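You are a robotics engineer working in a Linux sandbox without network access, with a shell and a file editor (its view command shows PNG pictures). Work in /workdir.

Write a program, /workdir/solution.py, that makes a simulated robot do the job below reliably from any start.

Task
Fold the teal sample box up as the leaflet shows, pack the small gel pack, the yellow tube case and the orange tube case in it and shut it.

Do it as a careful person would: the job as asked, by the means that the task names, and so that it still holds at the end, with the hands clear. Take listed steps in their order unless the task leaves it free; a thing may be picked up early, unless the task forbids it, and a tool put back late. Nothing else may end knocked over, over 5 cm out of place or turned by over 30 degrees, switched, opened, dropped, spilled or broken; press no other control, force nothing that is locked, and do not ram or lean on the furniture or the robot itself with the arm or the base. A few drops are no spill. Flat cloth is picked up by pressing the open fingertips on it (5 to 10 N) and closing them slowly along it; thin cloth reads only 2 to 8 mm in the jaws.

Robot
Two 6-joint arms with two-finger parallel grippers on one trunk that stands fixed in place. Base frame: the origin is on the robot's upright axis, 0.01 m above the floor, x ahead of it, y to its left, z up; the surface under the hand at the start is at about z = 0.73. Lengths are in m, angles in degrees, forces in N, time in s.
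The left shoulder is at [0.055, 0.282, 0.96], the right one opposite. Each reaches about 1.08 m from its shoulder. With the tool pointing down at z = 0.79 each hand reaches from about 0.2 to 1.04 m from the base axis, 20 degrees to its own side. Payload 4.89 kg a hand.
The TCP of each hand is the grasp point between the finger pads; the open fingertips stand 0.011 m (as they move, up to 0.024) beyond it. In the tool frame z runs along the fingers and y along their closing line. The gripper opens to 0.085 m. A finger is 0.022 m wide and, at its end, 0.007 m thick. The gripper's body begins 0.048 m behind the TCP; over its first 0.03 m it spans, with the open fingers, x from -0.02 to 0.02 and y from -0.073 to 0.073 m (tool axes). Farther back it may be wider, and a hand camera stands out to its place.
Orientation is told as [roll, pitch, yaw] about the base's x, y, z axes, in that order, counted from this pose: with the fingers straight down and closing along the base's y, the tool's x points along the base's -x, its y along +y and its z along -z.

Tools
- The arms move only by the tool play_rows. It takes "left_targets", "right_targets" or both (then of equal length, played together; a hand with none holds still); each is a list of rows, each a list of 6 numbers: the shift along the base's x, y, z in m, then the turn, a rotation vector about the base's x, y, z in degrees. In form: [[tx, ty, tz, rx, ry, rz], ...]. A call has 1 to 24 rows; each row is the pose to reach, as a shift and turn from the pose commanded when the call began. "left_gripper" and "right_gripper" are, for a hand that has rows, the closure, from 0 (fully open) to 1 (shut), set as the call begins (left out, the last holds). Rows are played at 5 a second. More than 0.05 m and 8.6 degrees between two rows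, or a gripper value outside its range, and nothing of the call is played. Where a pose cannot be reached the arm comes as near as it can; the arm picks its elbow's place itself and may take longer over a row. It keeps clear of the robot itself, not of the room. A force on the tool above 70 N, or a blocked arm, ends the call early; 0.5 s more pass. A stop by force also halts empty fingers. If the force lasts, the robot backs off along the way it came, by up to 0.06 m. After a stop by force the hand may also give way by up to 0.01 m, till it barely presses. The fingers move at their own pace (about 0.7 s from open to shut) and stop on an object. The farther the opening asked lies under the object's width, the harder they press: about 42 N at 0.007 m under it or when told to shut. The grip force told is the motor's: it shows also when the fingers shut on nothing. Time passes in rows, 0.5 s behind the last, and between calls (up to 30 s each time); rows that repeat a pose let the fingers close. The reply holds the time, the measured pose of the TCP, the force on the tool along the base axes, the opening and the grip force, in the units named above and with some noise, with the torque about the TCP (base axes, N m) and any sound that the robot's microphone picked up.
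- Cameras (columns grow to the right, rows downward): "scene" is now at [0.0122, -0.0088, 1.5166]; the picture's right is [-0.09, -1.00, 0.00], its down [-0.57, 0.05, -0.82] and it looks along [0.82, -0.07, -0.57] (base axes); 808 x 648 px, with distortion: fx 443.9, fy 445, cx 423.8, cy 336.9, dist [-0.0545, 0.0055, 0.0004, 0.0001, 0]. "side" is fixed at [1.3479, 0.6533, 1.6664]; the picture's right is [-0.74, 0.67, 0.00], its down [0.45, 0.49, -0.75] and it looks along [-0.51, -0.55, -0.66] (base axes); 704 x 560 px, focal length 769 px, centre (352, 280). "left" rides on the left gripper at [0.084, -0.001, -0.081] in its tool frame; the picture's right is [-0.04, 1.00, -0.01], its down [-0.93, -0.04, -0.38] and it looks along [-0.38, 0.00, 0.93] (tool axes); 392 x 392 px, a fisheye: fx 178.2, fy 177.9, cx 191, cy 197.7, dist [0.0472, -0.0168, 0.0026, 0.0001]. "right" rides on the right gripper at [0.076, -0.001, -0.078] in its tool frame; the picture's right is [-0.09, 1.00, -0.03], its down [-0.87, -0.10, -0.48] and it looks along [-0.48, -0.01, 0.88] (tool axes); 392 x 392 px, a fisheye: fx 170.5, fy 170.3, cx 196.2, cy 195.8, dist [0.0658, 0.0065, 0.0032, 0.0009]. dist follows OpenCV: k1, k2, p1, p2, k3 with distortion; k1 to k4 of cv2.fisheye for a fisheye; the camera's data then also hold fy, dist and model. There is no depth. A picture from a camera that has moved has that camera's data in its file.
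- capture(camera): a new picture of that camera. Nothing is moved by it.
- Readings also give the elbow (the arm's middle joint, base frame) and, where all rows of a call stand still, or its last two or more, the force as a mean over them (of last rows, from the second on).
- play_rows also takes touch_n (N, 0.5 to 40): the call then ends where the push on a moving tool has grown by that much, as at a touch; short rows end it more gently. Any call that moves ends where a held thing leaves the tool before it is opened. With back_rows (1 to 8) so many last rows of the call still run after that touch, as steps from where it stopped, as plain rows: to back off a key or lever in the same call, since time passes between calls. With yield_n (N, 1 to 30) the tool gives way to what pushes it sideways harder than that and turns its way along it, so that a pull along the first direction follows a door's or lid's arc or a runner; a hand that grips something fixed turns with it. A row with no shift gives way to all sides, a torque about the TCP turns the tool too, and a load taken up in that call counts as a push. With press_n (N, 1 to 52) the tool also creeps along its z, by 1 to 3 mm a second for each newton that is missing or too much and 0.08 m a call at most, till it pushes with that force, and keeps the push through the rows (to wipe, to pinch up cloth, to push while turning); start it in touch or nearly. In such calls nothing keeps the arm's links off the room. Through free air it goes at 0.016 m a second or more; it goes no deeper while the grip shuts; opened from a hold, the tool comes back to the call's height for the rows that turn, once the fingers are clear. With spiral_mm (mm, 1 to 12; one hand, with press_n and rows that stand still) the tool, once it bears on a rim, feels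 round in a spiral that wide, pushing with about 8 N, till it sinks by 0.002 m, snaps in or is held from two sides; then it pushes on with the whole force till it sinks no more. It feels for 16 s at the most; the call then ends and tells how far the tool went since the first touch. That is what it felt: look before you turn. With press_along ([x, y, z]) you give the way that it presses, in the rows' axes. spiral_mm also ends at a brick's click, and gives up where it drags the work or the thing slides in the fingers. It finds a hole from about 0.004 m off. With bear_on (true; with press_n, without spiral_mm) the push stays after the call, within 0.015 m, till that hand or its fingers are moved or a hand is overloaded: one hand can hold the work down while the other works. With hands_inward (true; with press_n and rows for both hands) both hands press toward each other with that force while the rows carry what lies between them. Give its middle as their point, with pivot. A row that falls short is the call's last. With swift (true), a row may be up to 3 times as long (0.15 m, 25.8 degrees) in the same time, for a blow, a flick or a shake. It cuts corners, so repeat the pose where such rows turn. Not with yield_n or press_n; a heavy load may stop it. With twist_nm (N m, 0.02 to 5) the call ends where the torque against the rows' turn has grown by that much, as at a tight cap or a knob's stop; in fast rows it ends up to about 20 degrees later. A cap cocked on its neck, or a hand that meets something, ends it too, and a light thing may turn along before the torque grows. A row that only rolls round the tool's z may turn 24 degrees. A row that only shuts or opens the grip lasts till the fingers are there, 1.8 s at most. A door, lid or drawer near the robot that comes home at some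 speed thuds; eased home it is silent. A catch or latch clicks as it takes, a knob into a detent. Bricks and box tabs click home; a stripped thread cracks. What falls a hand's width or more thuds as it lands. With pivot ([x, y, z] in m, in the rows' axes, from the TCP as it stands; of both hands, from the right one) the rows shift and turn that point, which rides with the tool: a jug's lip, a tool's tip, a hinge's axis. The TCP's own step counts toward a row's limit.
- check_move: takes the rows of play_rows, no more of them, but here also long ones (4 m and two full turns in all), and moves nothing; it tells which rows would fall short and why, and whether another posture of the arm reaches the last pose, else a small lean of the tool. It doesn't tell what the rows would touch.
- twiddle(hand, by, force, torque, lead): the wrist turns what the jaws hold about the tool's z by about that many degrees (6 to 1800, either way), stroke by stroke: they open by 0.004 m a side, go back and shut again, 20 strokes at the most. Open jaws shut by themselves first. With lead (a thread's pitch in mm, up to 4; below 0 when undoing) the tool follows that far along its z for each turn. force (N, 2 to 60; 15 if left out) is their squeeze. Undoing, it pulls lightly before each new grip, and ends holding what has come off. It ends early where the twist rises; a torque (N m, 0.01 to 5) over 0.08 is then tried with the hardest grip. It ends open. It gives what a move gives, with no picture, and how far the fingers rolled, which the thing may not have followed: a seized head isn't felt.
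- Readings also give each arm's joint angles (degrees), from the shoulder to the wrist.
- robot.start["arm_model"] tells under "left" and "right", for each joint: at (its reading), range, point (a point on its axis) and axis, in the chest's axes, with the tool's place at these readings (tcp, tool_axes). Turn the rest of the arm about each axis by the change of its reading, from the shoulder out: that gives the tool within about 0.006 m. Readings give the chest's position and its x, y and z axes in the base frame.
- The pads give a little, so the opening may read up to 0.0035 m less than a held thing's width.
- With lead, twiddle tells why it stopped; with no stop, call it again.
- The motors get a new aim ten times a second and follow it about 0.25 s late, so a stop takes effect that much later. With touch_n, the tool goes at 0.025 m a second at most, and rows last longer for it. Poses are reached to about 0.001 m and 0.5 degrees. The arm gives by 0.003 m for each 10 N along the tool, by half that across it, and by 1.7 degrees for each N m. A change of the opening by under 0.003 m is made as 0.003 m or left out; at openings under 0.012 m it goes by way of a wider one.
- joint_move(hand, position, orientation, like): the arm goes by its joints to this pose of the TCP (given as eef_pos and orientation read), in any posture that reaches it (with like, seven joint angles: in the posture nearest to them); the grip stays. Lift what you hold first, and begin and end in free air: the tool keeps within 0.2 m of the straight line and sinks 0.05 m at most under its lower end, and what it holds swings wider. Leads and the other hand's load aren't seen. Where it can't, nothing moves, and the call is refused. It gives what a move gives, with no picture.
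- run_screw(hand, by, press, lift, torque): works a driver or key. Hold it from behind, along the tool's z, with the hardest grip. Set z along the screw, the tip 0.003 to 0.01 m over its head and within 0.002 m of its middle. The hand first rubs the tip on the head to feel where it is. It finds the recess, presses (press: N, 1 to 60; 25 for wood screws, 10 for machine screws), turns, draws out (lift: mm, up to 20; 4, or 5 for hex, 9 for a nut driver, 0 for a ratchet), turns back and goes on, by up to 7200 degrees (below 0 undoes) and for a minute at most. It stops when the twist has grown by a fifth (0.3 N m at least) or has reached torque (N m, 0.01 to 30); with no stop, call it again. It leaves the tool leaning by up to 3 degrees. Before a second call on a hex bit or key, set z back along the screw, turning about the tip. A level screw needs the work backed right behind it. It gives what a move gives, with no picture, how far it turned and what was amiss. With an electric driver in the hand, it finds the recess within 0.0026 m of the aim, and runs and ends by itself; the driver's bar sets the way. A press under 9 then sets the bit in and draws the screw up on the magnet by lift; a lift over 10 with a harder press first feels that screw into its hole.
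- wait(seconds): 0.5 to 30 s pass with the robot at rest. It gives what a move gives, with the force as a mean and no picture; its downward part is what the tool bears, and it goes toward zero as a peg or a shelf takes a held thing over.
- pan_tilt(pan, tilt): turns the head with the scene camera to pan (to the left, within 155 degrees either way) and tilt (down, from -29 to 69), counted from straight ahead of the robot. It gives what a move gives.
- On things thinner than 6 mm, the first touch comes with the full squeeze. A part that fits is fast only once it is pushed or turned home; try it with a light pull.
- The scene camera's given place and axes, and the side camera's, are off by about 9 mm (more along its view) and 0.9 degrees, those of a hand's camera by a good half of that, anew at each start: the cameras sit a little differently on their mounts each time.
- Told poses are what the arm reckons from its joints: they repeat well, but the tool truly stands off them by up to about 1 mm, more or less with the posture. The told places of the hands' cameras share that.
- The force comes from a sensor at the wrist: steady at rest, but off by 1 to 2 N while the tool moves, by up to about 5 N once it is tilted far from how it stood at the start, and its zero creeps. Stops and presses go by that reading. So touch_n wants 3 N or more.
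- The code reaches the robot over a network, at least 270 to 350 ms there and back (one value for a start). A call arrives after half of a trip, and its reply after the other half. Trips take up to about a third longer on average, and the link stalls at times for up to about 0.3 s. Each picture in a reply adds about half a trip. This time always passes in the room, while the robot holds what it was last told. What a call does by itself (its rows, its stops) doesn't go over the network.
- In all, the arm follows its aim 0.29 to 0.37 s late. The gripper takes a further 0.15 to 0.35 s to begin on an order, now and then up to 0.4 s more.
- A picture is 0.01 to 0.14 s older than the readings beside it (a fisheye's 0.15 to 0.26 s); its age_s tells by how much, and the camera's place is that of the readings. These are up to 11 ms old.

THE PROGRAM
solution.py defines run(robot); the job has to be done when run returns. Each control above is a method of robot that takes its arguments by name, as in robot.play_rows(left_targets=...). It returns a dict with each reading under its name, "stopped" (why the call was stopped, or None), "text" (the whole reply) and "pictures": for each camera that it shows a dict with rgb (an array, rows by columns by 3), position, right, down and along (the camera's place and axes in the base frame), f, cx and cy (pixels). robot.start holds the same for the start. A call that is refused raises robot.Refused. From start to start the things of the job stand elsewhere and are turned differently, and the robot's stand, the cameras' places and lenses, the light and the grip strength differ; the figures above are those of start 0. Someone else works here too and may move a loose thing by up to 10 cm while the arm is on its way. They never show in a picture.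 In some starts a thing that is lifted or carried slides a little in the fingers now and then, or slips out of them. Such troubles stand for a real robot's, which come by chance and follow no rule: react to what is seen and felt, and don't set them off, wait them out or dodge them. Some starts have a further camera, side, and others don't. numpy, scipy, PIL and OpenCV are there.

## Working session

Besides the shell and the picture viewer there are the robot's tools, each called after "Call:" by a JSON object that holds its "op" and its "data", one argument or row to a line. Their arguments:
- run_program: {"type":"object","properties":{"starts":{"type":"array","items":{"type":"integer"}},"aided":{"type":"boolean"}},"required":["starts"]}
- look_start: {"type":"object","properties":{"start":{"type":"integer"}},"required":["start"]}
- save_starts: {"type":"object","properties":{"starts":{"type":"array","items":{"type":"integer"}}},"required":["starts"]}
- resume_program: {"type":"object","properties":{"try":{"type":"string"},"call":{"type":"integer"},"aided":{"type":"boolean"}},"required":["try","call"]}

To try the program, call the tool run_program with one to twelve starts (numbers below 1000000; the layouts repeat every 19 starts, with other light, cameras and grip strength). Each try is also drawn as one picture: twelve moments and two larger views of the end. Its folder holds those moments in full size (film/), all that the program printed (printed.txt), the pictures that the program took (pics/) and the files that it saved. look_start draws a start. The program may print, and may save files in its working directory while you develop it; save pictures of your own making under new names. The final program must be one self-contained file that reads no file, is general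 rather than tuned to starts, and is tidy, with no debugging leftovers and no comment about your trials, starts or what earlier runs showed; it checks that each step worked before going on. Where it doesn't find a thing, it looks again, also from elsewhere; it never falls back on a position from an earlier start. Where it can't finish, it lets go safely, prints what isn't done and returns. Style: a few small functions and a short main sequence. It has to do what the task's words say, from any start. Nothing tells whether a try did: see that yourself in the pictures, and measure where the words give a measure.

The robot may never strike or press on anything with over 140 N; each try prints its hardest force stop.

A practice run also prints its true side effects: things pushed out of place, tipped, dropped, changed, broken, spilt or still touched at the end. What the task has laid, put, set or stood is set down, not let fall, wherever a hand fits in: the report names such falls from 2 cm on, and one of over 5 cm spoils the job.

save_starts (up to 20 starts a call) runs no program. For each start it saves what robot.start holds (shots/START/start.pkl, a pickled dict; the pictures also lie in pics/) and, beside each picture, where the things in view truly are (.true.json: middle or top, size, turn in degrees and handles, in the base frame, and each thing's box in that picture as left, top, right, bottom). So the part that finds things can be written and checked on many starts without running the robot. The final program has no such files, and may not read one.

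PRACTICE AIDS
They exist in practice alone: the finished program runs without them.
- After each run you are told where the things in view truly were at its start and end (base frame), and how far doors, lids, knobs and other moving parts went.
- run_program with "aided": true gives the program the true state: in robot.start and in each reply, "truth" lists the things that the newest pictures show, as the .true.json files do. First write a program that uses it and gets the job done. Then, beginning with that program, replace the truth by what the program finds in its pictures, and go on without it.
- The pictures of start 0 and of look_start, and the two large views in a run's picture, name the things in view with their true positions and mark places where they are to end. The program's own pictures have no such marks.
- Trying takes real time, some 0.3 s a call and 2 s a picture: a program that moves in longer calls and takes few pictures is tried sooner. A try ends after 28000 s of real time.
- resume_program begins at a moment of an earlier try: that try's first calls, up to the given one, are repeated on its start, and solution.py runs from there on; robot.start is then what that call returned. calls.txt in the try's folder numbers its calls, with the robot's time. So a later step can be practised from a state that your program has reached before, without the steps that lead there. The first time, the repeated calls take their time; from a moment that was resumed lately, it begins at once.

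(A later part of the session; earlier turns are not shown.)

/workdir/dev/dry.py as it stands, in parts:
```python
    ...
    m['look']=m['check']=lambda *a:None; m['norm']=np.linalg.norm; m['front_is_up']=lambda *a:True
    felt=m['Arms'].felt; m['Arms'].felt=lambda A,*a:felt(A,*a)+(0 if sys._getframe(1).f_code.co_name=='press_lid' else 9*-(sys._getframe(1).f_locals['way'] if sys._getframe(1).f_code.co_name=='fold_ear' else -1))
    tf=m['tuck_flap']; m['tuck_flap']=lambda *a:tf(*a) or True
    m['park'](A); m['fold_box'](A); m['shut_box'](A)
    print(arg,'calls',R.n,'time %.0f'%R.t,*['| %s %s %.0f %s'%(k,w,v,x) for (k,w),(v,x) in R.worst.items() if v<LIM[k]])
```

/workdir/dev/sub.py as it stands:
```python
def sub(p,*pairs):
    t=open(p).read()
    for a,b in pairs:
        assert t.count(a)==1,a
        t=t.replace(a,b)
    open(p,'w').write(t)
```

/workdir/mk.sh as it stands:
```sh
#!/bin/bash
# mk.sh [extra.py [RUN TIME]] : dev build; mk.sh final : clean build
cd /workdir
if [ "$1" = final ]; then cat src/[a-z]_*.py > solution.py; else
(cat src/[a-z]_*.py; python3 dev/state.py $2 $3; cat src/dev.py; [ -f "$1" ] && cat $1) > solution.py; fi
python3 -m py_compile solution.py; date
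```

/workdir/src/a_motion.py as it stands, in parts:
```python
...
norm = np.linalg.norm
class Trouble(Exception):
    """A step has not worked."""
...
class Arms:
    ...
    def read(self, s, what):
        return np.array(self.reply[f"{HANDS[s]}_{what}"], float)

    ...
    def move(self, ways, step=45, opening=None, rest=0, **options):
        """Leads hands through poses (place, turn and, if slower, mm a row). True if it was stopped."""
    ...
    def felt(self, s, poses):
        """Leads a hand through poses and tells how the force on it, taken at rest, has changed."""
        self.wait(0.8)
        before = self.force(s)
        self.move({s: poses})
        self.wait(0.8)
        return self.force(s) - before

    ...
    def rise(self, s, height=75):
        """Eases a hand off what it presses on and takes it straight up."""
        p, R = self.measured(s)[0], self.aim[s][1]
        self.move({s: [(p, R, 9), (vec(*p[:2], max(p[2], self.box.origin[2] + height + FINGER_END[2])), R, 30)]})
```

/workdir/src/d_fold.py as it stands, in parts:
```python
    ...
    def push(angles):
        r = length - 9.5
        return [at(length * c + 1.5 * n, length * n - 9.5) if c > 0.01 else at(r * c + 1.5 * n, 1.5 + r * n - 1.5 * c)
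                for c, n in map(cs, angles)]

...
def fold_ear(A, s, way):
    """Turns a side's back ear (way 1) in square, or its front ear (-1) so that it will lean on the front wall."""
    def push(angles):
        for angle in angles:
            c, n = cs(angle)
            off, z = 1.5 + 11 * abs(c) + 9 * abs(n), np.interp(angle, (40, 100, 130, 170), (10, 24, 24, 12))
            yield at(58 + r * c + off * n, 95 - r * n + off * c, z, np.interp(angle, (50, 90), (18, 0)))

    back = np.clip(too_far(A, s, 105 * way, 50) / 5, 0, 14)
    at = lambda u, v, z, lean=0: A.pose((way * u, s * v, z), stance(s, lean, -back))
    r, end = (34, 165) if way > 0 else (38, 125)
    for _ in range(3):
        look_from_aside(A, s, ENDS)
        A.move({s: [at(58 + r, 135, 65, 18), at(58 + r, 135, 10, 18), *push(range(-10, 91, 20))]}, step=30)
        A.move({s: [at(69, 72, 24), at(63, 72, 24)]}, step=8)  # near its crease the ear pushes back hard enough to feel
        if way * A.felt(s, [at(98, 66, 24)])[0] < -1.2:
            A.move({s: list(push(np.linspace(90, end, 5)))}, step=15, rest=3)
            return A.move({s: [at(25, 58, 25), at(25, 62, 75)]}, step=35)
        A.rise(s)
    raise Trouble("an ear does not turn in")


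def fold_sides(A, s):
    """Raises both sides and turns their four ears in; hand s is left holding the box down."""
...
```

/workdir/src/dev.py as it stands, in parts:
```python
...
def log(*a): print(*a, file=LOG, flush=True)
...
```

Call:
{"op": "run_program", "data": {
  "starts": [49,46,50,51,52,53,54,55,56],
  "aided": true
}}

```text
start 49: the program ran to its end; ended at 612 s after 314 calls; force stops 0; side effects: none; picture: runs/056_start49/film.png
truly, at the start (base frame, m): teal sample box middle [0.657, 0.036, 0.736], turned -111.0 degrees; small gel pack middle [0.616, 0.276, 0.744]; teal sample box inside top [0.659, 0.035, 0.737], turned -111.0 degrees; yellow tube case middle [0.667, -0.175, 0.744], turned -117.0 degrees; orange tube case middle [0.824, -0.179, 0.744], turned -91.0 degrees; teal sample box left side middle [0.698, 0.143, 0.736], turned to 0.0 degrees (shut 90.0, open 0.0); teal sample box left front ear middle [0.617, 0.173, 0.736], turned to -0.0 degrees (shut 90.0, open 0.0); teal sample box left back ear middle [0.776, 0.113, 0.736], turned to 0.0 degrees (shut 90.0, open 0.0); teal sample box front wall middle [0.579, 0.066, 0.736], turned to -0.0 degrees (shut 90.0, open 0.0); teal sample box wall top middle [0.554, 0.075, 0.736], turned to -0.0 degrees (shut 90.0, open 0.0); teal sample box right lid wing middle [0.776, -0.119, 0.736], turned to 0.0 degrees (shut 90.0, open 0.0); teal sample box left lid wing middle [0.849, 0.074, 0.736], turned to 0.0 degrees (shut 90.0, open 0.0); teal sample box inner wall middle [0.531, 0.084, 0.736], turned to 0.0 degrees (shut 90.0, open 0.0); teal sample box back wall middle [0.736, 0.006, 0.736], turned to -0.0 degrees (shut 90.0, open 0.0); teal sample box right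 back ear middle [0.695, -0.1, 0.736], turned to 0.0 degrees (shut 90.0, open 0.0); teal lab t-shirt middle [0.814, 0.513, 0.78], its own corners (two of the hem, then the upper outer ends) [[0.844, 0.615, 0.736], [0.83, 0.582, 0.736], [0.763, 0.605, 0.765], [0.777, 0.605, 0.738]], the middle of its top edge [0.799, 0.453, 0.813], 12% lying open
truly, at the end (base frame, m): teal sample box middle [0.593, 0.06, 0.736], turned -112.0 degrees; small gel pack middle [0.618, 0.107, 0.747]; teal sample box inside top [0.594, 0.059, 0.737], turned -112.0 degrees; yellow tube case middle [0.575, 0.006, 0.747], turned -113.0 degrees; orange tube case middle [0.596, 0.054, 0.747], turned -113.0 degrees; teal sample box left front ear middle [0.562, 0.14, 0.758], turned to 89.6 degrees (shut 90.0, open 0.0); teal sample box left side middle [0.627, 0.144, 0.758], turned to 90.3 degrees (shut 90.0, open 0.0); teal sample box left lid wing middle [0.629, 0.137, 0.764], turned to 96.8 degrees (shut 90.0, open 0.0); teal sample box wall top middle [0.539, 0.082, 0.781], turned to 87.3 degrees (shut 90.0, open 0.0); teal sample box front wall middle [0.535, 0.083, 0.758], turned to 89.3 degrees (shut 90.0, open 0.0); teal sample box inner wall middle [0.542, 0.08, 0.759], turned to 91.8 degrees (shut 90.0, open 0.0); teal sample box lid flap middle [0.546, 0.079, 0.762], turned to 86.7 degrees (shut 90.0, open 0.0); teal lab t-shirt middle [0.814, 0.513, 0.78], its own corners (two of the hem, then the upper outer ends) [[0.844, 0.615, 0.736], [0.83, 0.582, 0.736], [0.763, 0.605, 0.765], [0.777, 0.605, 0.738]], the middle of its top edge [0.799, 0.453, 0.813], 12% lying open; teal sample box lid middle [0.599, 0.057, 0.781], turned to 92.8 degrees (shut 90.0, open 0.0); teal sample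 box left back ear middle [0.672, 0.099, 0.758], turned to 89.4 degrees (shut 90.0, open 0.0); teal sample box right front ear middle [0.515, 0.024, 0.758], turned to 89.6 degrees (shut 90.0, open 0.0)
truly, parts that move: teal sample box left side turns from 90 (shut) to 0 (open) degrees: 0 at the start, 0 to 148.7 on the way, 90.3 at the end; teal sample box left front ear turns from 90 (shut) to 0 (open) degrees: -0 at the start, -36.9 to 121.5 on the way, 89.6 at the end; teal sample box left back ear turns from 90 (shut) to 0 (open) degrees: 0 at the start, -36.9 to 165.5 on the way, 89.4 at the end; teal sample box front wall turns from 90 (shut) to 0 (open) degrees: -0 at the start, -0 to 90.6 on the way, 89.3 at the end; teal sample box wall top turns from 90 (shut) to 0 (open) degrees: -0 at the start, -0 to 98.7 on the way, 87.3 at the end; teal sample box right lid wing turns from 90 (shut) to 0 (open) degrees: 0 at the start, 0 to 172 on the way, 96.7 at the end; teal sample box left lid wing turns from 90 (shut) to 0 (open) degrees: 0 at the start, 0 to 172 on the way, 96.8 at the end; teal sample box inner wall turns from 90 (shut) to 0 (open) degrees: 0 at the start, -1.3 to 109 on the way, 91.8 at the end

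start 46: the program ran to its end; ended at 582 s after 304 calls; force stops 0; side effects: none; picture: runs/056_start46/film.png
truly, at the start (base frame, m): teal sample box middle [0.621, 0.009, 0.747], turned -74.0 degrees; small gel pack middle [0.606, 0.213, 0.756]; teal sample box inside top [0.623, 0.01, 0.749], turned -74.0 degrees; yellow tube case middle [0.596, -0.227, 0.757], turned 145.0 degrees; orange tube case middle [0.748, -0.214, 0.757], turned -24.0 degrees; teal sample box left back ear middle [0.67, 0.142, 0.747], turned to 0.0 degrees (shut 90.0, open 0.0); teal sample box left lid wing middle [0.752, 0.155, 0.747], turned to 0.0 degrees (shut 90.0, open 0.0); teal sample box left side middle [0.589, 0.119, 0.747], turned to 0.0 degrees (shut 90.0, open 0.0); teal sample box right side middle [0.653, -0.1, 0.747], turned to 0.0 degrees (shut 90.0, open 0.0); teal sample box right front ear middle [0.569, -0.124, 0.747], turned to -0.0 degrees (shut 90.0, open 0.0); teal lab t-shirt middle [0.814, 0.458, 0.792], its own corners (two of the hem, then the upper outer ends) [[0.851, 0.557, 0.748], [0.835, 0.526, 0.747], [0.769, 0.553, 0.777], [0.783, 0.552, 0.75]], the middle of its top edge [0.795, 0.399, 0.825], 12% lying open; teal sample box right back ear middle [0.733, -0.077, 0.747], turned to 0.0 degrees (shut 90.0, open 0.0); teal sample box left front ear middle [0.506, 0.095, 0.747], turned to -0.0 degrees (shut 90.0, open 0.0); teal sample box back wall middle [0.702, 0.033, 0.747], turned to -0.0 degrees (shut 90.0, open 0.0); teal sample box lid middle [0.778, 0.055, 0.747], turned to -0.0 degrees (shut 90.0, open 0.0); teal sample box right lid wing middle [0.809, -0.044, 0.747], turned to 0.0 degrees (shut 90.0, open 0.0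)
truly, at the end (base frame, m): teal sample box middle [0.557, -0.01, 0.747], turned -73.0 degrees; small gel pack middle [0.545, 0.043, 0.759]; teal sample box inside top [0.559, -0.01, 0.749], turned -73.0 degrees; yellow tube case middle [0.577, -0.064, 0.76], turned 107.0 degrees; orange tube case middle [0.561, -0.012, 0.76], turned -73.0 degrees; teal sample box right front ear middle [0.519, -0.087, 0.77], turned to 89.6 degrees (shut 90.0, open 0.0); teal sample box right side middle [0.583, -0.098, 0.77], turned to 90.4 degrees (shut 90.0, open 0.0); teal sample box right lid wing middle [0.586, -0.091, 0.776], turned to 96.9 degrees (shut 90.0, open 0.0); teal sample box left side middle [0.53, 0.077, 0.77], turned to 89.8 degrees (shut 90.0, open 0.0); teal sample box left lid wing middle [0.536, 0.072, 0.776], turned to 96.7 degrees (shut 90.0, open 0.0); teal lab t-shirt middle [0.814, 0.458, 0.792], its own corners (two of the hem, then the upper outer ends) [[0.851, 0.557, 0.748], [0.835, 0.526, 0.747], [0.769, 0.553, 0.777], [0.783, 0.552, 0.75]], the middle of its top edge [0.795, 0.399, 0.825], 12% lying open; teal sample box left back ear middle [0.594, 0.07, 0.77], turned to 89.4 degrees (shut 90.0, open 0.0); teal sample box wall top middle [0.501, -0.027, 0.793], turned to 87.1 degrees (shut 90.0, open 0.0); teal sample box left front ear middle [0.483, 0.033, 0.77], turned to 89.6 degrees (shut 90.0, open 0.0); teal sample box front wall middle [0.498, -0.028, 0.77], turned to 89.3 degrees (shut 90.0, open 0.0); teal sample box lid flap middle [0.509, -0.025, 0.775], turned to 87.0 degrees (shut 90.0, open 0.0)
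truly, parts that move: teal sample box left back ear turns from 90 (shut) to 0 (open) degrees: 0 at the start, -40.8 to 164.8 on the way, 89.4 at the end; teal sample box left lid wing turns from 90 (shut) to 0 (open) degrees: 0 at the start, 0 to 172 on the way, 96.7 at the end; teal sample box left side turns from 90 (shut) to 0 (open) degrees: 0 at the start, 0 to 149.6 on the way, 89.8 at the end; teal sample box right side turns from 90 (shut) to 0 (open) degrees: 0 at the start, 0 to 151.8 on the way, 90.4 at the end; teal sample box right front ear turns from 90 (shut) to 0 (open) degrees: -0 at the start, -49.1 to 122.7 on the way, 89.6 at the end; teal sample box right back ear turns from 90 (shut) to 0 (open) degrees: 0 at the start, -49.1 to 164.1 on the way, 89.4 at the end; teal sample box left front ear turns from 90 (shut) to 0 (open) degrees: -0 at the start, -40.9 to 123.3 on the way, 89.6 at the end; teal sample box back wall turns from 90 (shut) to 0 (open) degrees: -0 at the start, -0.2 to 90.6 on the way, 87.2 at the end

start 50: the program ran to its end; ended at 700 s after 356 calls; force stops 0; side effects: none; picture: runs/056_start50/film.png
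truly, at the start (base frame, m): teal sample box middle [0.749, 0.023, 0.744], turned -99.0 degrees; small gel pack middle [0.726, 0.217, 0.752]; teal sample box inside top [0.751, 0.022, 0.745], turned -99.0 degrees; yellow tube case middle [0.674, -0.226, 0.752], turned -22.0 degrees; orange tube case middle [0.757, -0.266, 0.752], turned -101.0 degrees; teal sample box right side middle [0.732, -0.09, 0.744], turned to 0.0 degrees (shut 90.0, open 0.0); teal sample box left front ear middle [0.68, 0.148, 0.744], turned to -0.0 degrees (shut 90.0, open 0.0); teal sample box right back ear middle [0.815, -0.102, 0.744], turned to 0.0 degrees (shut 90.0, open 0.0); teal sample box right front ear middle [0.647, -0.077, 0.744], turned to -0.0 degrees (shut 90.0, open 0.0); teal sample box inner wall middle [0.615, 0.043, 0.744], turned to 0.0 degrees (shut 90.0, open 0.0); teal sample box wall top middle [0.64, 0.039, 0.744], turned to -0.0 degrees (shut 90.0, open 0.0); teal sample box front wall middle [0.666, 0.035, 0.744], turned to -0.0 degrees (shut 90.0, open 0.0); teal sample box right lid wing middle [0.898, -0.104, 0.744], turned to 0.0 degrees (shut 90.0, open 0.0); teal sample box left side middle [0.766, 0.136, 0.744], turned to 0.0 degrees (shut 90.0, open 0.0); teal sample box back wall middle [0.833, 0.01, 0.744], turned to -0.0 degrees (shut 90.0, open 0.0); teal sample box lid middle [0.911, -0.001, 0.744], turned to -0.0 degrees (shut 90.0, open 0.0)
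truly, at the end (base frame, m): teal sample box middle [0.685, 0.034, 0.744], turned -99.0 degrees; small gel pack middle [0.699, 0.086, 0.755]; teal sample box inside top [0.686, 0.033, 0.745], turned -99.0 degrees; yellow tube case middle [0.681, -0.024, 0.755], turned -100.0 degrees; orange tube case middle [0.69, 0.028, 0.755], turned -100.0 degrees; teal sample box left front ear middle [0.637, 0.105, 0.766], turned to 89.6 degrees (shut 90.0, open 0.0); teal sample box left side middle [0.7, 0.124, 0.767], turned to 90.2 degrees (shut 90.0, open 0.0); teal sample box left lid wing middle [0.703, 0.117, 0.772], turned to 96.9 degrees (shut 90.0, open 0.0); teal sample box wall top middle [0.627, 0.043, 0.789], turned to 83.6 degrees (shut 90.0, open 0.0); teal sample box front wall middle [0.624, 0.044, 0.767], turned to 89.4 degrees (shut 90.0, open 0.0); teal sample box inner wall middle [0.631, 0.043, 0.768], turned to 95.5 degrees (shut 90.0, open 0.0); teal sample box lid flap middle [0.635, 0.042, 0.77], turned to 86.6 degrees (shut 90.0, open 0.0); teal sample box right side middle [0.669, -0.057, 0.767], turned to 90.4 degrees (shut 90.0, open 0.0)
truly, parts that move: teal sample box right side turns from 90 (shut) to 0 (open) degrees: 0 at the start, 0 to 150.1 on the way, 90.4 at the end; teal sample box left front ear turns from 90 (shut) to 0 (open) degrees: -0 at the start, -28.1 to 124.1 on the way, 89.6 at the end; teal sample box right back ear turns from 90 (shut) to 0 (open) degrees: 0 at the start, -42.5 to 164.6 on the way, 89.4 at the end; teal sample box right front ear turns from 90 (shut) to 0 (open) degrees: -0 at the start, -42.5 to 124.4 on the way, 89.6 at the end; teal sample box inner wall turns from 90 (shut) to 0 (open) degrees: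 0 at the start, -1.4 to 109 on the way, 95.5 at the end; teal sample box wall top turns from 90 (shut) to 0 (open) degrees: -0 at the start, -0 to 98.7 on the way, 83.6 at the end; teal sample box front wall turns from 90 (shut) to 0 (open) degrees: -0 at the start, -0 to 90.6 on the way, 89.4 at the end; teal sample box right lid wing turns from 90 (shut) to 0 (open) degrees: 0 at the start, 0 to 172 on the way, 97 at the end

start 51: the program ran to its end; ended at 636 s after 304 calls; force stops 0; side effects: none; picture: runs/056_start51/film.png
truly, at the start (base frame, m): teal sample box middle [0.706, 0.144, 0.75], turned -99.0 degrees; small gel pack middle [0.651, 0.366, 0.758]; teal sample box inside top [0.708, 0.144, 0.752], turned -99.0 degrees; yellow tube case middle [0.685, -0.101, 0.759], turned 80.0 degrees; orange tube case middle [0.773, -0.074, 0.759], turned -140.0 degrees; teal sample box left front ear middle [0.637, 0.27, 0.75], turned to -0.0 degrees (shut 90.0, open 0.0); teal sample box left side middle [0.723, 0.257, 0.75], turned to 0.0 degrees (shut 90.0, open 0.0); teal sample box wall top middle [0.597, 0.161, 0.75], turned to -0.0 degrees (shut 90.0, open 0.0); teal sample box front wall middle [0.623, 0.157, 0.75], turned to -0.0 degrees (shut 90.0, open 0.0); teal sample box inner wall middle [0.572, 0.164, 0.75], turned to 0.0 degrees (shut 90.0, open 0.0); teal sample box right front ear middle [0.604, 0.044, 0.75], turned to -0.0 degrees (shut 90.0, open 0.0); teal sample box right side middle [0.689, 0.031, 0.75], turned to 0.0 degrees (shut 90.0, open 0.0); teal sample box left back ear middle [0.806, 0.245, 0.75], turned to 0.0 degrees (shut 90.0, open 0.0); teal sample box right back ear middle [0.772, 0.019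, 0.75], turned to 0.0 degrees (shut 90.0, open 0.0); teal sample box back wall middle [0.79, 0.132, 0.75], turned to -0.0 degrees (shut 90.0, open 0.0); teal sample box left lid wing middle [0.886, 0.222, 0.75], turned to 0.0 degrees (shut 90.0, open 0.0)
truly, at the end (base frame, m): teal sample box middle [0.639, 0.153, 0.75], turned -97.0 degrees; small gel pack middle [0.652, 0.206, 0.761]; teal sample box inside top [0.641, 0.152, 0.752], turned -97.0 degrees; yellow tube case middle [0.636, 0.095, 0.762], turned 82.0 degrees; orange tube case middle [0.643, 0.149, 0.762], turned -97.0 degrees; teal sample box left front ear middle [0.589, 0.222, 0.772], turned to 89.6 degrees (shut 90.0, open 0.0); teal sample box left side middle [0.651, 0.243, 0.773], turned to 90.3 degrees (shut 90.0, open 0.0); teal sample box left lid wing middle [0.654, 0.236, 0.779], turned to 97.4 degrees (shut 90.0, open 0.0); teal sample box wall top middle [0.581, 0.16, 0.795], turned to 85.8 degrees (shut 90.0, open 0.0); teal sample box front wall middle [0.578, 0.161, 0.773], turned to 89.4 degrees (shut 90.0, open 0.0); teal sample box lid flap middle [0.589, 0.159, 0.777], turned to 86.7 degrees (shut 90.0, open 0.0); teal sample box inner wall middle [0.585, 0.16, 0.773], turned to 93.3 degrees (shut 90.0, open 0.0); teal sample box lid middle [0.646, 0.152, 0.795], turned to 92.8 degrees (shut 90.0, open 0.0); teal sample box left back ear middle [0.705, 0.21, 0.772], turned to 89.4 degrees (shut 90.0, open 0.0); teal sample box right front ear middle [0.573, 0.098, 0.773], turned to 89.6 degrees (shut 90.0, open 0.0); teal sample box back wall middle [0.701, 0.144, 0.773], turned to 87.2 degrees (shut 90.0, open 0.0)
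truly, parts that move: teal sample box left front ear turns from 90 (shut) to 0 (open) degrees: -0 at the start, -28 to 122.9 on the way, 89.6 at the end; teal sample box left side turns from 90 (shut) to 0 (open) degrees: 0 at the start, 0 to 146.6 on the way, 90.3 at the end; teal sample box wall top turns from 90 (shut) to 0 (open) degrees: -0 at the start, -0 to 98.4 on the way, 85.8 at the end; teal sample box front wall turns from 90 (shut) to 0 (open) degrees: -0 at the start, -0 to 90.6 on the way, 89.4 at the end; teal sample box inner wall turns from 90 (shut) to 0 (open) degrees: 0 at the start, -1.3 to 109.2 on the way, 93.3 at the end; teal sample box right front ear turns from 90 (shut) to 0 (open) degrees: -0 at the start, -39.1 to 121.9 on the way, 89.6 at the end; teal sample box right side turns from 90 (shut) to 0 (open) degrees: 0 at the start, 0 to 149.2 on the way, 89.9 at the end; teal sample box left back ear turns from 90 (shut) to 0 (open) degrees: 0 at the start, -27.9 to 165.5 on the way, 89.4 at the end

start 52: the program ran to its end; ended at 613 s after 315 calls; force stops 0; side effects: none; picture: runs/056_start52/film.png
truly, at the start (base frame, m): teal sample box middle [0.639, 0.115, 0.75], turned -94.0 degrees; small gel pack middle [0.609, 0.325, 0.757]; teal sample box inside top [0.64, 0.115, 0.751], turned -94.0 degrees; yellow tube case middle [0.737, -0.097, 0.759], turned 2.0 degrees; orange tube case middle [0.641, -0.124, 0.759], turned 129.0 degrees; teal sample box left side middle [0.647, 0.229, 0.75], turned to 0.0 degrees (shut 90.0, open 0.0); teal sample box left front ear middle [0.561, 0.235, 0.75], turned to -0.0 degrees (shut 90.0, open 0.0); teal sample box left back ear middle [0.731, 0.222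, 0.75], turned to 0.0 degrees (shut 90.0, open 0.0); teal sample box left lid wing middle [0.812, 0.206, 0.75], turned to 0.0 degrees (shut 90.0, open 0.0); teal sample box right side middle [0.63, 0.001, 0.75], turned to 0.0 degrees (shut 90.0, open 0.0); teal sample box right back ear middle [0.713, -0.005, 0.75], turned to 0.0 degrees (shut 90.0, open 0.0); teal sample box front wall middle [0.554, 0.122, 0.75], turned to -0.0 degrees (shut 90.0, open 0.0); teal sample box back wall middle [0.723, 0.109, 0.75], turned to -0.0 degrees (shut 90.0, open 0.0); teal sample box wall top middle [0.529, 0.124, 0.75], turned to -0.0 degrees (shut 90.0, open 0.0); teal sample box inner wall middle [0.503, 0.126, 0.75], turned to 0.0 degrees (shut 90.0, open 0.0); teal sample box right front ear middle [0.543, 0.008, 0.75], turned to -0.0 degrees (shut 90.0, open 0.0)
truly, at the end (base frame, m): teal sample box middle [0.576, 0.118, 0.75], turned -94.0 degrees; small gel pack middle [0.586, 0.17, 0.761]; teal sample box inside top [0.578, 0.117, 0.751], turned -94.0 degrees; yellow tube case middle [0.578, 0.057, 0.762], turned -95.0 degrees; orange tube case middle [0.581, 0.111, 0.762], turned 85.0 degrees; teal sample box left side middle [0.583, 0.209, 0.773], turned to 90.2 degrees (shut 90.0, open 0.0); teal sample box left lid wing middle [0.587, 0.202, 0.778], turned to 96.0 degrees (shut 90.0, open 0.0); teal sample box left front ear middle [0.523, 0.184, 0.772], turned to 89.6 degrees (shut 90.0, open 0.0); teal sample box wall top middle [0.518, 0.122, 0.795], turned to 88.4 degrees (shut 90.0, open 0.0); teal sample box left back ear middle [0.639, 0.179, 0.772], turned to 89.4 degrees (shut 90.0, open 0.0); teal sample box front wall middle [0.515, 0.122, 0.773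], turned to 89.3 degrees (shut 90.0, open 0.0); teal sample box lid flap middle [0.526, 0.121, 0.776], turned to 86.4 degrees (shut 90.0, open 0.0); teal sample box inner wall middle [0.522, 0.122, 0.773], turned to 90.7 degrees (shut 90.0, open 0.0); teal sample box lid middle [0.583, 0.117, 0.794], turned to 93.1 degrees (shut 90.0, open 0.0); teal sample box back wall middle [0.639, 0.113, 0.773], turned to 87.2 degrees (shut 90.0, open 0.0); teal sample box right front ear middle [0.514, 0.059, 0.772], turned to 89.6 degrees (shut 90.0, open 0.0)
truly, parts that move: teal sample box left side turns from 90 (shut) to 0 (open) degrees: 0 at the start, 0 to 150.3 on the way, 90.2 at the end; teal sample box left front ear turns from 90 (shut) to 0 (open) degrees: -0 at the start, -43.5 to 125.1 on the way, 89.6 at the end; teal sample box left back ear turns from 90 (shut) to 0 (open) degrees: 0 at the start, -43.4 to 165 on the way, 89.4 at the end; teal sample box left lid wing turns from 90 (shut) to 0 (open) degrees: 0 at the start, 0 to 172 on the way, 96 at the end; teal sample box right side turns from 90 (shut) to 0 (open) degrees: 0 at the start, 0 to 147.4 on the way, 89.9 at the end; teal sample box right back ear turns from 90 (shut) to 0 (open) degrees: 0 at the start, -31.3 to 163.7 on the way, 89.4 at the end; teal sample box front wall turns from 90 (shut) to 0 (open) degrees: -0 at the start, -0 to 90.6 on the way, 89.3 at the end; teal sample box back wall turns from 90 (shut) to 0 (open) degrees: -0 at the start, -0.3 to 90.6 on the way, 87.2 at the end

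start 53: the program ran to its end; ended at 594 s after 307 calls; force stops 0; side effects: none; picture: runs/056_start53/film.png
truly, at the start (base frame, m): teal sample box middle [0.592, 0.093, 0.747], turned -78.0 degrees; small gel pack middle [0.558, 0.314, 0.755]; teal sample box inside top [0.594, 0.094, 0.749], turned -78.0 degrees; yellow tube case middle [0.74, -0.157, 0.756], turned -3.0 degrees; orange tube case middle [0.627, -0.159, 0.756], turned -73.0 degrees; teal sample box left side middle [0.568, 0.205, 0.747], turned to 0.0 degrees (shut 90.0, open 0.0); teal sample box left front ear middle [0.484, 0.187, 0.747], turned to -0.0 degrees (shut 90.0, open 0.0); teal sample box left back ear middle [0.65, 0.222, 0.747], turned to 0.0 degrees (shut 90.0, open 0.0); teal sample box right front ear middle [0.531, -0.036, 0.747], turned to -0.0 degrees (shut 90.0, open 0.0); teal sample box right side middle [0.616, -0.018, 0.747], turned to 0.0 degrees (shut 90.0, open 0.0); teal sample box left lid wing middle [0.733, 0.229, 0.747], turned to 0.0 degrees (shut 90.0, open 0.0); teal sample box front wall middle [0.51, 0.076, 0.747], turned to -0.0 degrees (shut 90.0, open 0.0); teal sample box wall top middle [0.484, 0.07, 0.747], turned to -0.0 degrees (shut 90.0, open 0.0); teal sample box right back ear middle [0.697, -0.001, 0.747], turned to 0.0 degrees (shut 90.0, open 0.0); teal sample box back wall middle [0.674, 0.111, 0.747], turned to -0.0 degrees (shut 90.0, open 0.0); teal sample box inner wall middle [0.459, 0.065, 0.747], turned to 0.0 degrees (shut 90.0, open 0.0)
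truly, at the end (base frame, m): teal sample box middle [0.527, 0.079, 0.747], turned -78.0 degrees; small gel pack middle [0.521, 0.135, 0.758]; teal sample box inside top [0.528, 0.079, 0.749], turned -78.0 degrees; yellow tube case middle [0.544, 0.026, 0.759], turned -78.0 degrees; orange tube case middle [0.532, 0.077, 0.759], turned -79.0 degrees; teal sample box left side middle [0.507, 0.169, 0.77], turned to 89.7 degrees (shut 90.0, open 0.0); teal sample box left lid wing middle [0.513, 0.163, 0.777], turned to 96.2 degrees (shut 90.0, open 0.0); teal sample box left back ear middle [0.57, 0.156, 0.77], turned to 89.4 degrees (shut 90.0, open 0.0); teal sample box left front ear middle [0.456, 0.128, 0.77], turned to 89.6 degrees (shut 90.0, open 0.0); teal sample box lid middle [0.534, 0.08, 0.793], turned to 92.2 degrees (shut 90.0, open 0.0); teal sample box wall top middle [0.469, 0.067, 0.793], turned to 83.2 degrees (shut 90.0, open 0.0); teal lab t-shirt middle [0.778, 0.548, 0.792], its own corners (two of the hem, then the upper outer ends) [[0.811, 0.648, 0.747], [0.796, 0.616, 0.747], [0.73, 0.641, 0.776], [0.744, 0.641, 0.75]], the middle of its top edge [0.761, 0.488, 0.824], 12% lying open; teal sample box back wall middle [0.588, 0.092, 0.77], turned to 87.2 degrees (shut 90.0, open 0.0); teal sample box lid flap middle [0.478, 0.068, 0.775], turned to 87.3 degrees (shut 90.0, open 0.0); teal sample box inner wall middle [0.473, 0.067, 0.771], turned to 95.8 degrees (shut 90.0, open 0.0); teal sample box front wall middle [0.466, 0.066, 0.77], turned to 89.4 degrees (shut 90.0, open 0.0)
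truly, parts that move: teal sample box left side turns from 90 (shut) to 0 (open) degrees: 0 at the start, 0 to 151.9 on the way, 89.7 at the end; teal sample box left front ear turns from 90 (shut) to 0 (open) degrees: -0 at the start, -49.8 to 124.3 on the way, 89.6 at the end; teal sample box left back ear turns from 90 (shut) to 0 (open) degrees: 0 at the start, -49.7 to 166.1 on the way, 89.4 at the end; teal sample box right front ear turns from 90 (shut) to 0 (open) degrees: -0 at the start, -40.8 to 121.6 on the way, 89.6 at the end; teal sample box right side turns from 90 (shut) to 0 (open) degrees: 0 at the start, 0 to 149.6 on the way, 90.3 at the end; teal sample box left lid wing turns from 90 (shut) to 0 (open) degrees: 0 at the start, 0 to 172 on the way, 96.2 at the end; teal sample box front wall turns from 90 (shut) to 0 (open) degrees: -0 at the start, -0 to 90.6 on the way, 89.4 at the end; teal sample box wall top turns from 90 (shut) to 0 (open) degrees: -0 at the start, -0 to 98.5 on the way, 83.2 at the end

start 54: the program ran to its end; ended at 680 s after 332 calls; force stops 0; side effects: none; picture: runs/056_start54/film.png
truly, at the start (base frame, m): teal sample box middle [0.651, 0.208, 0.747], turned -64.0 degrees; small gel pack middle [0.617, 0.404, 0.756]; teal sample box inside top [0.652, 0.208, 0.749], turned -64.0 degrees; yellow tube case middle [0.751, -0.049, 0.757], turned -169.0 degrees; orange tube case middle [0.577, -0.072, 0.757], turned 55.0 degrees; teal sample box left side middle [0.601, 0.31, 0.747], turned to 0.0 degrees (shut 90.0, open 0.0); teal sample box left front ear middle [0.523, 0.272, 0.747], turned to -0.0 degrees (shut 90.0, open 0.0); teal sample box left back ear middle [0.676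, 0.347, 0.747], turned to 0.0 degrees (shut 90.0, open 0.0); teal sample box front wall middle [0.575, 0.171, 0.747], turned to -0.0 degrees (shut 90.0, open 0.0); teal sample box wall top middle [0.552, 0.159, 0.747], turned to -0.0 degrees (shut 90.0, open 0.0); teal sample box back wall middle [0.726, 0.245, 0.747], turned to -0.0 degrees (shut 90.0, open 0.0); teal sample box left lid wing middle [0.754, 0.374, 0.747], turned to 0.0 degrees (shut 90.0, open 0.0); teal sample box inner wall middle [0.529, 0.148, 0.747], turned to 0.0 degrees (shut 90.0, open 0.0); teal sample box right front ear middle [0.623, 0.067, 0.747], turned to -0.0 degrees (shut 90.0, open 0.0); teal sample box lid middle [0.797, 0.28, 0.747], turned to -0.0 degrees (shut 90.0, open 0.0); teal sample box right side middle [0.701, 0.105, 0.747], turned to 0.0 degrees (shut 90.0, open 0.0)
truly, at the end (base frame, m): teal sample box middle [0.591, 0.175, 0.747], turned -63.0 degrees; small gel pack middle [0.571, 0.226, 0.759]; teal sample box inside top [0.592, 0.176, 0.749], turned -63.0 degrees; yellow tube case middle [0.62, 0.125, 0.76], turned 116.0 degrees; orange tube case middle [0.594, 0.173, 0.76], turned -63.0 degrees; teal sample box left lid wing middle [0.556, 0.253, 0.776], turned to 96.9 degrees (shut 90.0, open 0.0); teal sample box left side middle [0.55, 0.257, 0.77], turned to 89.8 degrees (shut 90.0, open 0.0); teal sample box left back ear middle [0.613, 0.261, 0.77], turned to 89.4 degrees (shut 90.0, open 0.0); teal sample box left front ear middle [0.51, 0.205, 0.77], turned to 89.6 degrees (shut 90.0, open 0.0); teal sample box lid middle [0.597, 0.179, 0.792], turned to 92.7 degrees (shut 90.0, open 0.0); teal sample box wall top middle [0.538, 0.149, 0.793],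 turned to 84.1 degrees (shut 90.0, open 0.0); teal sample box lid flap middle [0.546, 0.153, 0.774], turned to 86.8 degrees (shut 90.0, open 0.0); teal sample box inner wall middle [0.542, 0.151, 0.771], turned to 95.0 degrees (shut 90.0, open 0.0); teal sample box back wall middle [0.647, 0.203, 0.77], turned to 87.2 degrees (shut 90.0, open 0.0); teal sample box front wall middle [0.535, 0.148, 0.77], turned to 89.4 degrees (shut 90.0, open 0.0); teal sample box right front ear middle [0.567, 0.093, 0.77], turned to 89.6 degrees (shut 90.0, open 0.0)
truly, parts that move: teal sample box left side turns from 90 (shut) to 0 (open) degrees: 0 at the start, 0 to 150.3 on the way, 89.8 at the end; teal sample box left front ear turns from 90 (shut) to 0 (open) degrees: -0 at the start, -43.7 to 124.2 on the way, 89.6 at the end; teal sample box left back ear turns from 90 (shut) to 0 (open) degrees: 0 at the start, -43.7 to 165.5 on the way, 89.4 at the end; teal sample box front wall turns from 90 (shut) to 0 (open) degrees: -0 at the start, -0 to 90.6 on the way, 89.4 at the end; teal sample box wall top turns from 90 (shut) to 0 (open) degrees: -0 at the start, -0 to 98.5 on the way, 84.1 at the end; teal sample box back wall turns from 90 (shut) to 0 (open) degrees: -0 at the start, -0.1 to 90.6 on the way, 87.2 at the end; teal sample box left lid wing turns from 90 (shut) to 0 (open) degrees: 0 at the start, 0 to 172 on the way, 96.9 at the end; teal sample box inner wall turns from 90 (shut) to 0 (open) degrees: 0 at the start, -1.4 to 108.6 on the way, 95 at the end

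start 55: the program ran to its end; ended at 650 s after 334 calls; force stops 0; side effects: none; picture: runs/056_start55/film.png
truly, at the start (base frame, m): teal sample box middle [0.707, 0.027, 0.749], turned -74.0 degrees; small gel pack middle [0.628, 0.237, 0.757]; teal sample box inside top [0.709, 0.027, 0.75], turned -74.0 degrees; yellow tube case middle [0.647, -0.21, 0.758], turned -172.0 degrees; orange tube case middle [0.801, -0.181, 0.758], turned -18.0 degrees; teal sample box left back ear middle [0.756, 0.16, 0.749], turned to 0.0 degrees (shut 90.0, open 0.0); teal sample box left side middle [0.675, 0.136, 0.749], turned to 0.0 degrees (shut 90.0, open 0.0); teal lab t-shirt middle [0.835, 0.47, 0.793], its own corners (two of the hem, then the upper outer ends) [[0.871, 0.569, 0.749], [0.855, 0.537, 0.749], [0.79, 0.565, 0.778], [0.804, 0.564, 0.751]], the middle of its top edge [0.816, 0.41, 0.826], 12% lying open; teal sample box left lid wing middle [0.838, 0.173, 0.749], turned to 0.0 degrees (shut 90.0, open 0.0); teal sample box left front ear middle [0.592, 0.112, 0.749], turned to -0.0 degrees (shut 90.0, open 0.0); teal sample box right front ear middle [0.656, -0.107, 0.749], turned to -0.0 degrees (shut 90.0, open 0.0); teal sample box back wall middle [0.788, 0.051, 0.749], turned to -0.0 degrees (shut 90.0, open 0.0); teal sample box inner wall middle [0.577, -0.011, 0.749], turned to 0.0 degrees (shut 90.0, open 0.0); teal sample box lid middle [0.864, 0.073, 0.749], turned to -0.0 degrees (shut 90.0, open 0.0); teal sample box front wall middle [0.626, 0.003, 0.749], turned to -0.0 degrees (shut 90.0, open 0.0); teal sample box wall top middle [0.602, -0.004, 0.749], turned to -0.0 degrees (shut 90.0, open 0.0)
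truly, at the end (base frame, m): teal sample box middle [0.643, 0.007, 0.749], turned -74.0 degrees; small gel pack middle [0.632, 0.061, 0.76]; teal sample box inside top [0.645, 0.008, 0.75], turned -74.0 degrees; yellow tube case middle [0.662, -0.046, 0.761], turned 106.0 degrees; orange tube case middle [0.647, 0.007, 0.761], turned -74.0 degrees; teal sample box left side middle [0.617, 0.095, 0.772], turned to 89.7 degrees (shut 90.0, open 0.0); teal sample box left lid wing middle [0.623, 0.09, 0.777], turned to 97.0 degrees (shut 90.0, open 0.0); teal lab t-shirt middle [0.835, 0.47, 0.793], its own corners (two of the hem, then the upper outer ends) [[0.871, 0.569, 0.749], [0.855, 0.537, 0.749], [0.79, 0.565, 0.778], [0.804, 0.564, 0.751]], the middle of its top edge [0.816, 0.41, 0.826], 12% lying open; teal sample box right front ear middle [0.605, -0.07, 0.771], turned to 89.6 degrees (shut 90.0, open 0.0); teal sample box left front ear middle [0.569, 0.051, 0.772], turned to 89.6 degrees (shut 90.0, open 0.0); teal sample box right side middle [0.669, -0.08, 0.772], turned to 90.3 degrees (shut 90.0, open 0.0); teal sample box left back ear middle [0.68, 0.087, 0.772], turned to 89.4 degrees (shut 90.0, open 0.0); teal sample box right lid wing middle [0.671, -0.073, 0.777], turned to 96.9 degrees (shut 90.0, open 0.0); teal sample box wall top middle [0.587, -0.009, 0.794], turned to 83.0 degrees (shut 90.0, open 0.0)
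truly, parts that move: teal sample box left back ear turns from 90 (shut) to 0 (open) degrees: 0 at the start, -33.5 to 163.7 on the way, 89.4 at the end; teal sample box left side turns from 90 (shut) to 0 (open) degrees: 0 at the start, 0 to 147.9 on the way, 89.7 at the end; teal sample box left lid wing turns from 90 (shut) to 0 (open) degrees: 0 at the start, 0 to 172 on the way, 97 at the end; teal sample box left front ear turns from 90 (shut) to 0 (open) degrees: -0 at the start, -33.5 to 123.8 on the way, 89.6 at the end; teal sample box right front ear turns from 90 (shut) to 0 (open) degrees: -0 at the start, -39.4 to 121.8 on the way, 89.6 at the end; teal sample box back wall turns from 90 (shut) to 0 (open) degrees: -0 at the start, -0.2 to 90.6 on the way, 87.2 at the end; teal sample box inner wall turns from 90 (shut) to 0 (open) degrees: 0 at the start, -1.4 to 109.1 on the way, 96 at the end; teal sample box lid turns from 90 (shut) to 0 (open) degrees: -0 at the start, -0.2 to 92.8 on the way, 92.8 at the end

start 56: the program ran to its end; ended at 654 s after 337 calls; force stops 0; side effects: none; picture: runs/056_start56/film.png
truly, at the start (base frame, m): teal sample box middle [0.693, 0.144, 0.739], turned -84.0 degrees; small gel pack middle [0.621, 0.329, 0.748]; teal sample box inside top [0.694, 0.144, 0.741], turned -84.0 degrees; yellow tube case middle [0.623, -0.169, 0.748], turned -8.0 degrees; orange tube case middle [0.76, -0.146, 0.748], turned 113.0 degrees; teal sample box left front ear middle [0.594, 0.247, 0.739], turned to -0.0 degrees (shut 90.0, open 0.0); teal sample box left side middle [0.68, 0.257, 0.739], turned to 0.0 degrees (shut 90.0, open 0.0); teal sample box front wall middle [0.609, 0.134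, 0.739], turned to -0.0 degrees (shut 90.0, open 0.0); teal sample box wall top middle [0.583, 0.131, 0.739], turned to -0.0 degrees (shut 90.0, open 0.0); teal sample box inner wall middle [0.558, 0.128, 0.739], turned to 0.0 degrees (shut 90.0, open 0.0); teal sample box left back ear middle [0.763, 0.266, 0.739], turned to 0.0 degrees (shut 90.0, open 0.0); teal sample box right front ear middle [0.619, 0.021, 0.739], turned to -0.0 degrees (shut 90.0, open 0.0); teal sample box back wall middle [0.776, 0.153, 0.739], turned to -0.0 degrees (shut 90.0, open 0.0); teal sample box left lid wing middle [0.846, 0.265, 0.739], turned to 0.0 degrees (shut 90.0, open 0.0); teal sample box right side middle [0.705, 0.03, 0.739], turned to 0.0 degrees (shut 90.0, open 0.0); teal sample box lid middle [0.855, 0.162, 0.739], turned to -0.0 degrees (shut 90.0, open 0.0)
truly, at the end (base frame, m): teal sample box middle [0.627, 0.135, 0.739], turned -83.0 degrees; small gel pack middle [0.625, 0.191, 0.751]; teal sample box inside top [0.629, 0.135, 0.741], turned -83.0 degrees; yellow tube case middle [0.639, 0.079, 0.751], turned -83.0 degrees; orange tube case middle [0.632, 0.131, 0.751], turned 96.0 degrees; teal sample box left side middle [0.616, 0.225, 0.762], turned to 90.3 degrees (shut 90.0, open 0.0); teal sample box left lid wing middle [0.621, 0.219, 0.768], turned to 97.0 degrees (shut 90.0, open 0.0); teal sample box left front ear middle [0.562, 0.19, 0.762], turned to 89.6 degrees (shut 90.0, open 0.0); teal sample box wall top middle [0.569, 0.127, 0.784], turned to 87.9 degrees (shut 90.0, open 0.0); teal sample box left back ear middle [0.677, 0.207, 0.762], turned to 89.4 degrees (shut 90.0, open 0.0); teal sample box lid flap middle [0.577, 0.128, 0.766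], turned to 86.9 degrees (shut 90.0, open 0.0); teal sample box front wall middle [0.566, 0.127, 0.762], turned to 89.3 degrees (shut 90.0, open 0.0); teal sample box inner wall middle [0.573, 0.128, 0.762], turned to 91.2 degrees (shut 90.0, open 0.0); teal sample box lid middle [0.634, 0.135, 0.784], turned to 92.6 degrees (shut 90.0, open 0.0); teal sample box back wall middle [0.689, 0.142, 0.762], turned to 87.2 degrees (shut 90.0, open 0.0); teal sample box right front ear middle [0.577, 0.065, 0.762], turned to 89.6 degrees (shut 90.0, open 0.0)
truly, parts that move: teal sample box left front ear turns from 90 (shut) to 0 (open) degrees: -0 at the start, -41.6 to 123.9 on the way, 89.6 at the end; teal sample box left side turns from 90 (shut) to 0 (open) degrees: 0 at the start, 0 to 149.8 on the way, 90.3 at the end; teal sample box front wall turns from 90 (shut) to 0 (open) degrees: -0 at the start, -0 to 90.6 on the way, 89.3 at the end; teal sample box wall top turns from 90 (shut) to 0 (open) degrees: -0 at the start, -0 to 98.4 on the way, 87.9 at the end; teal sample box inner wall turns from 90 (shut) to 0 (open) degrees: 0 at the start, -1.3 to 109.5 on the way, 91.2 at the end; teal sample box left back ear turns from 90 (shut) to 0 (open) degrees: 0 at the start, -41.5 to 165.3 on the way, 89.4 at the end; teal sample box right front ear turns from 90 (shut) to 0 (open) degrees: -0 at the start, -38.4 to 123.1 on the way, 89.6 at the end; teal sample box back wall turns from 90 (shut) to 0 (open) degrees: -0 at the start, -0.3 to 90.6 on the way, 87.2 at the end
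```

```bash
cd /workdir; cp -r src tmp/src056; cat > dev/margins.py <<'E'
"""margins.py PATTERN..: the signals of the checks and all retries in logged runs."""
import glob,re,sys,numpy as np
S={}; U={}
for f in sorted(g for p in sys.argv[1:] for g in glob.glob('/workdir/runs/%s/log.txt'%p)):
    L=open(f).read().splitlines(); n={}
    for i,l in enumerate(L):
        w=l.split()
        if w[0]=='felt':
            F=np.array(re.findall(r'-?[\d.]+',l),float); k=L[i-1].split()[1].split('/')[0]; n[k]=n.get(k,0)+1
            S.setdefault(k,[]).append(abs(F[0]) if k=='fold_ear' else F[2] if k=='press_lid' else np.linalg.norm(F))
        if w[0]=='up': U.setdefault(w[1],[]).append(np.array(re.findall(r'\d\.\d+',l),float))
        if len(w)>1 and w[1] in('pack_one/grip','lock_front/bear'): n[w[1]]=n.get(w[1],0)+1
    usual={'fold_ear':4,'lift_edge':7,'crease':5,'fold_back_wall':1,'press_lid':1,'pack_one/grip':3,'lock_front/bear':1}
    notes=[l.split()[1]+':'+('slip' if 'held thing left' in l else 'thud') for l in L if ('held thing left' in l and 'lock_front' not in l) or 'thud' in l]+['fitfail' for l in L if 'fit False' in l]
    print(f[14:-8],{k:v for k,v in n.items() if usual.get(k)!=v},*notes)
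for k,v in S.items(): print(k,np.sort(v)[:6].round(1),'median %.1f max %.1f'%(np.median(v),max(v)))
for k,v in U.items(): print('up',k,'max',np.max(v,0))
E
python3 dev/margins.py '056_*'
```

```text
056_start46 {}
056_start49 {'fold_ear': 5}
056_start50 {'fold_ear': 6, 'pack_one/grip': 4} carry_in:slip
056_start51 {}
056_start52 {'fold_ear': 5}
056_start53 {}
056_start54 {'fold_ear': 5}
056_start55 {'fold_ear': 7}
056_start56 {'lift_edge': 9, 'fold_ear': 6}
lift_edge [0.2 0.2 0.5 0.6 0.6 0.7] median 15.5 max 22.5
crease [3.9 4.  4.4 4.6 4.7 4.7] median 8.3 max 11.6
fold_ear [0.4 0.5 0.6 0.8 1.  1. ] median 1.4 max 2.6
fold_back_wall [5.2 6.  6.6 6.9 7.  7.4] median 7.0 max 8.1
press_lid [-0.3 -0.2 -0.2  0.2  0.2  0.4] median 0.2 max 0.9
up -142 max [0.02 0.07 0.13 0.11 0.19 0.59 0.77]
up -118 max [0.01 0.04 0.08 0.14 0.19 0.27 0.38]
```

```bash
cd /workdir && grep -A1 fold_ear runs/056_start55/log.txt | grep -v -E 'look_from|^--' | head -26 | cut -c1-120
```

```text
121.4 fold_ear L(-69 57 21) F(-1.1 -0.3 0.5) box(0 -1 2) y0 t0 LS89 LFE98
123.1 fold_ear L(-63 73 24) F(-1.5 -0.1 0.0)  LS73 LFE114
125.9 fold_ear/felt L(-98 66 24) F(-0.5 -0.5 0.1)  LFE61
      felt (0.54 -0.99 0.10)
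129.1 fold_ear/rise L(-97 66 75) F(-0.6 -0.4 0.3)  
136.6 fold_ear L(-68 58 21) F(-0.8 0.9 0.3) box(0 0 2) y0 t0 LS78 LFE97
138.3 fold_ear L(-62 72 24) F(-1.0 -0.3 0.9)  LS72 LFE115
141.3 fold_ear/felt L(-98 66 24) F(-0.2 -0.8 0.2)  LFE65
      felt (0.60 -0.07 -0.40)
144.5 fold_ear/rise L(-98 66 75) F(0.0 0.0 0.6)  
152.1 fold_ear L(-69 58 22) F(-1.0 -0.2 -0.2)  LS77 LFE97
153.7 fold_ear L(-63 73 24) F(-1.4 -0.0 0.9)  LS72 LFE115
156.5 fold_ear/felt L(-97 66 24) F(-0.0 -0.4 0.3)  LFE66
      felt (1.37 -0.30 -0.60)
161.1 fold_ear L(-49 55 24) F(-1.4 -0.9 0.2)  LS76 LFE124
162.7 fold_ear L(-25 62 75) F(0.1 -0.5 -0.2)  LS74 LFE73
169.9 fold_ear L(69 61 22) F(0.7 0.5 0.2)  LS86 LBE96
171.6 fold_ear L(64 72 24) F(0.4 -0.8 0.8)  LS75 LBE111
174.4 fold_ear/felt L(98 67 24) F(-0.3 -0.0 0.7)  LBE60
      felt (-1.20 1.60 -0.40)
177.8 fold_ear/rise L(99 66 75) F(0.0 0.1 0.6)  
185.2 fold_ear L(69 60 22) F(0.7 -0.5 0.7)  LS79 LBE95
186.8 fold_ear L(64 72 24) F(1.3 0.2 0.2)  LS74 LBE111
189.7 fold_ear/felt L(98 66 24) F(-0.3 0.2 -0.1)  LBE63
      felt (-1.80 -0.10 -0.90)
194.3 fold_ear L(29 72 14) F(-0.4 -0.4 0.3)  LS76 LBE164
```

```bash
cd /workdir && python3 - <<'E'
exec(open('dev/sub.py').read())
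t=open('src/d_fold.py').read()
a=t[t.index("        A.move({s: [at(69, 72, 24)"):t.index('    raise Trouble("an ear does not turn in")')]
sub('src/d_fold.py',(a,'''        A.move({s: list(push(np.linspace(90, end, 5)))}, step=15, rest=3)
        A.move({s: [at(25, 58, 25), at(25, 62, 70), at(62 - 2 * way, 66, 66)]}, step=35)
        top_edge = A.felt(s, [(*at(62 - 2 * way, 66, 40), 5)])[2]
        A.rise(s)
        if top_edge > 2.2:
            return
'''))
t=open('dev/dry.py').read()
a=t[t.index("(0 if sys._getframe(1)"):t.index("\n    tf=m['tuck_flap']")]
sub('dev/dry.py',(a,"(0 if sys._getframe(1).f_code.co_name=='press_lid' else 9)"))
sub('dev/margins.py',("abs(F[0]) if k=='fold_ear' else F[2] if k=='press_lid'","F[2] if k in('fold_ear','press_lid')"))
E
LIMIT=15 ELBOW=15 timeout 550 python3 dev/dry.py 0 1 2 7 12 13 16 | sed 's/| clear \(lock_front\|fold_back\)[^|]*//g'; ./mk.sh
```

```text
0 calls 154 time 380 
1 calls 154 time 381 | clear roll_front:480 13 (23, 19) 
2 calls 154 time 381 
7 calls 154 time 381 
12 calls 154 time 381 
13 calls 154 time 381 
16 calls 154 time 381 
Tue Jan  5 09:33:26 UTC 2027
```

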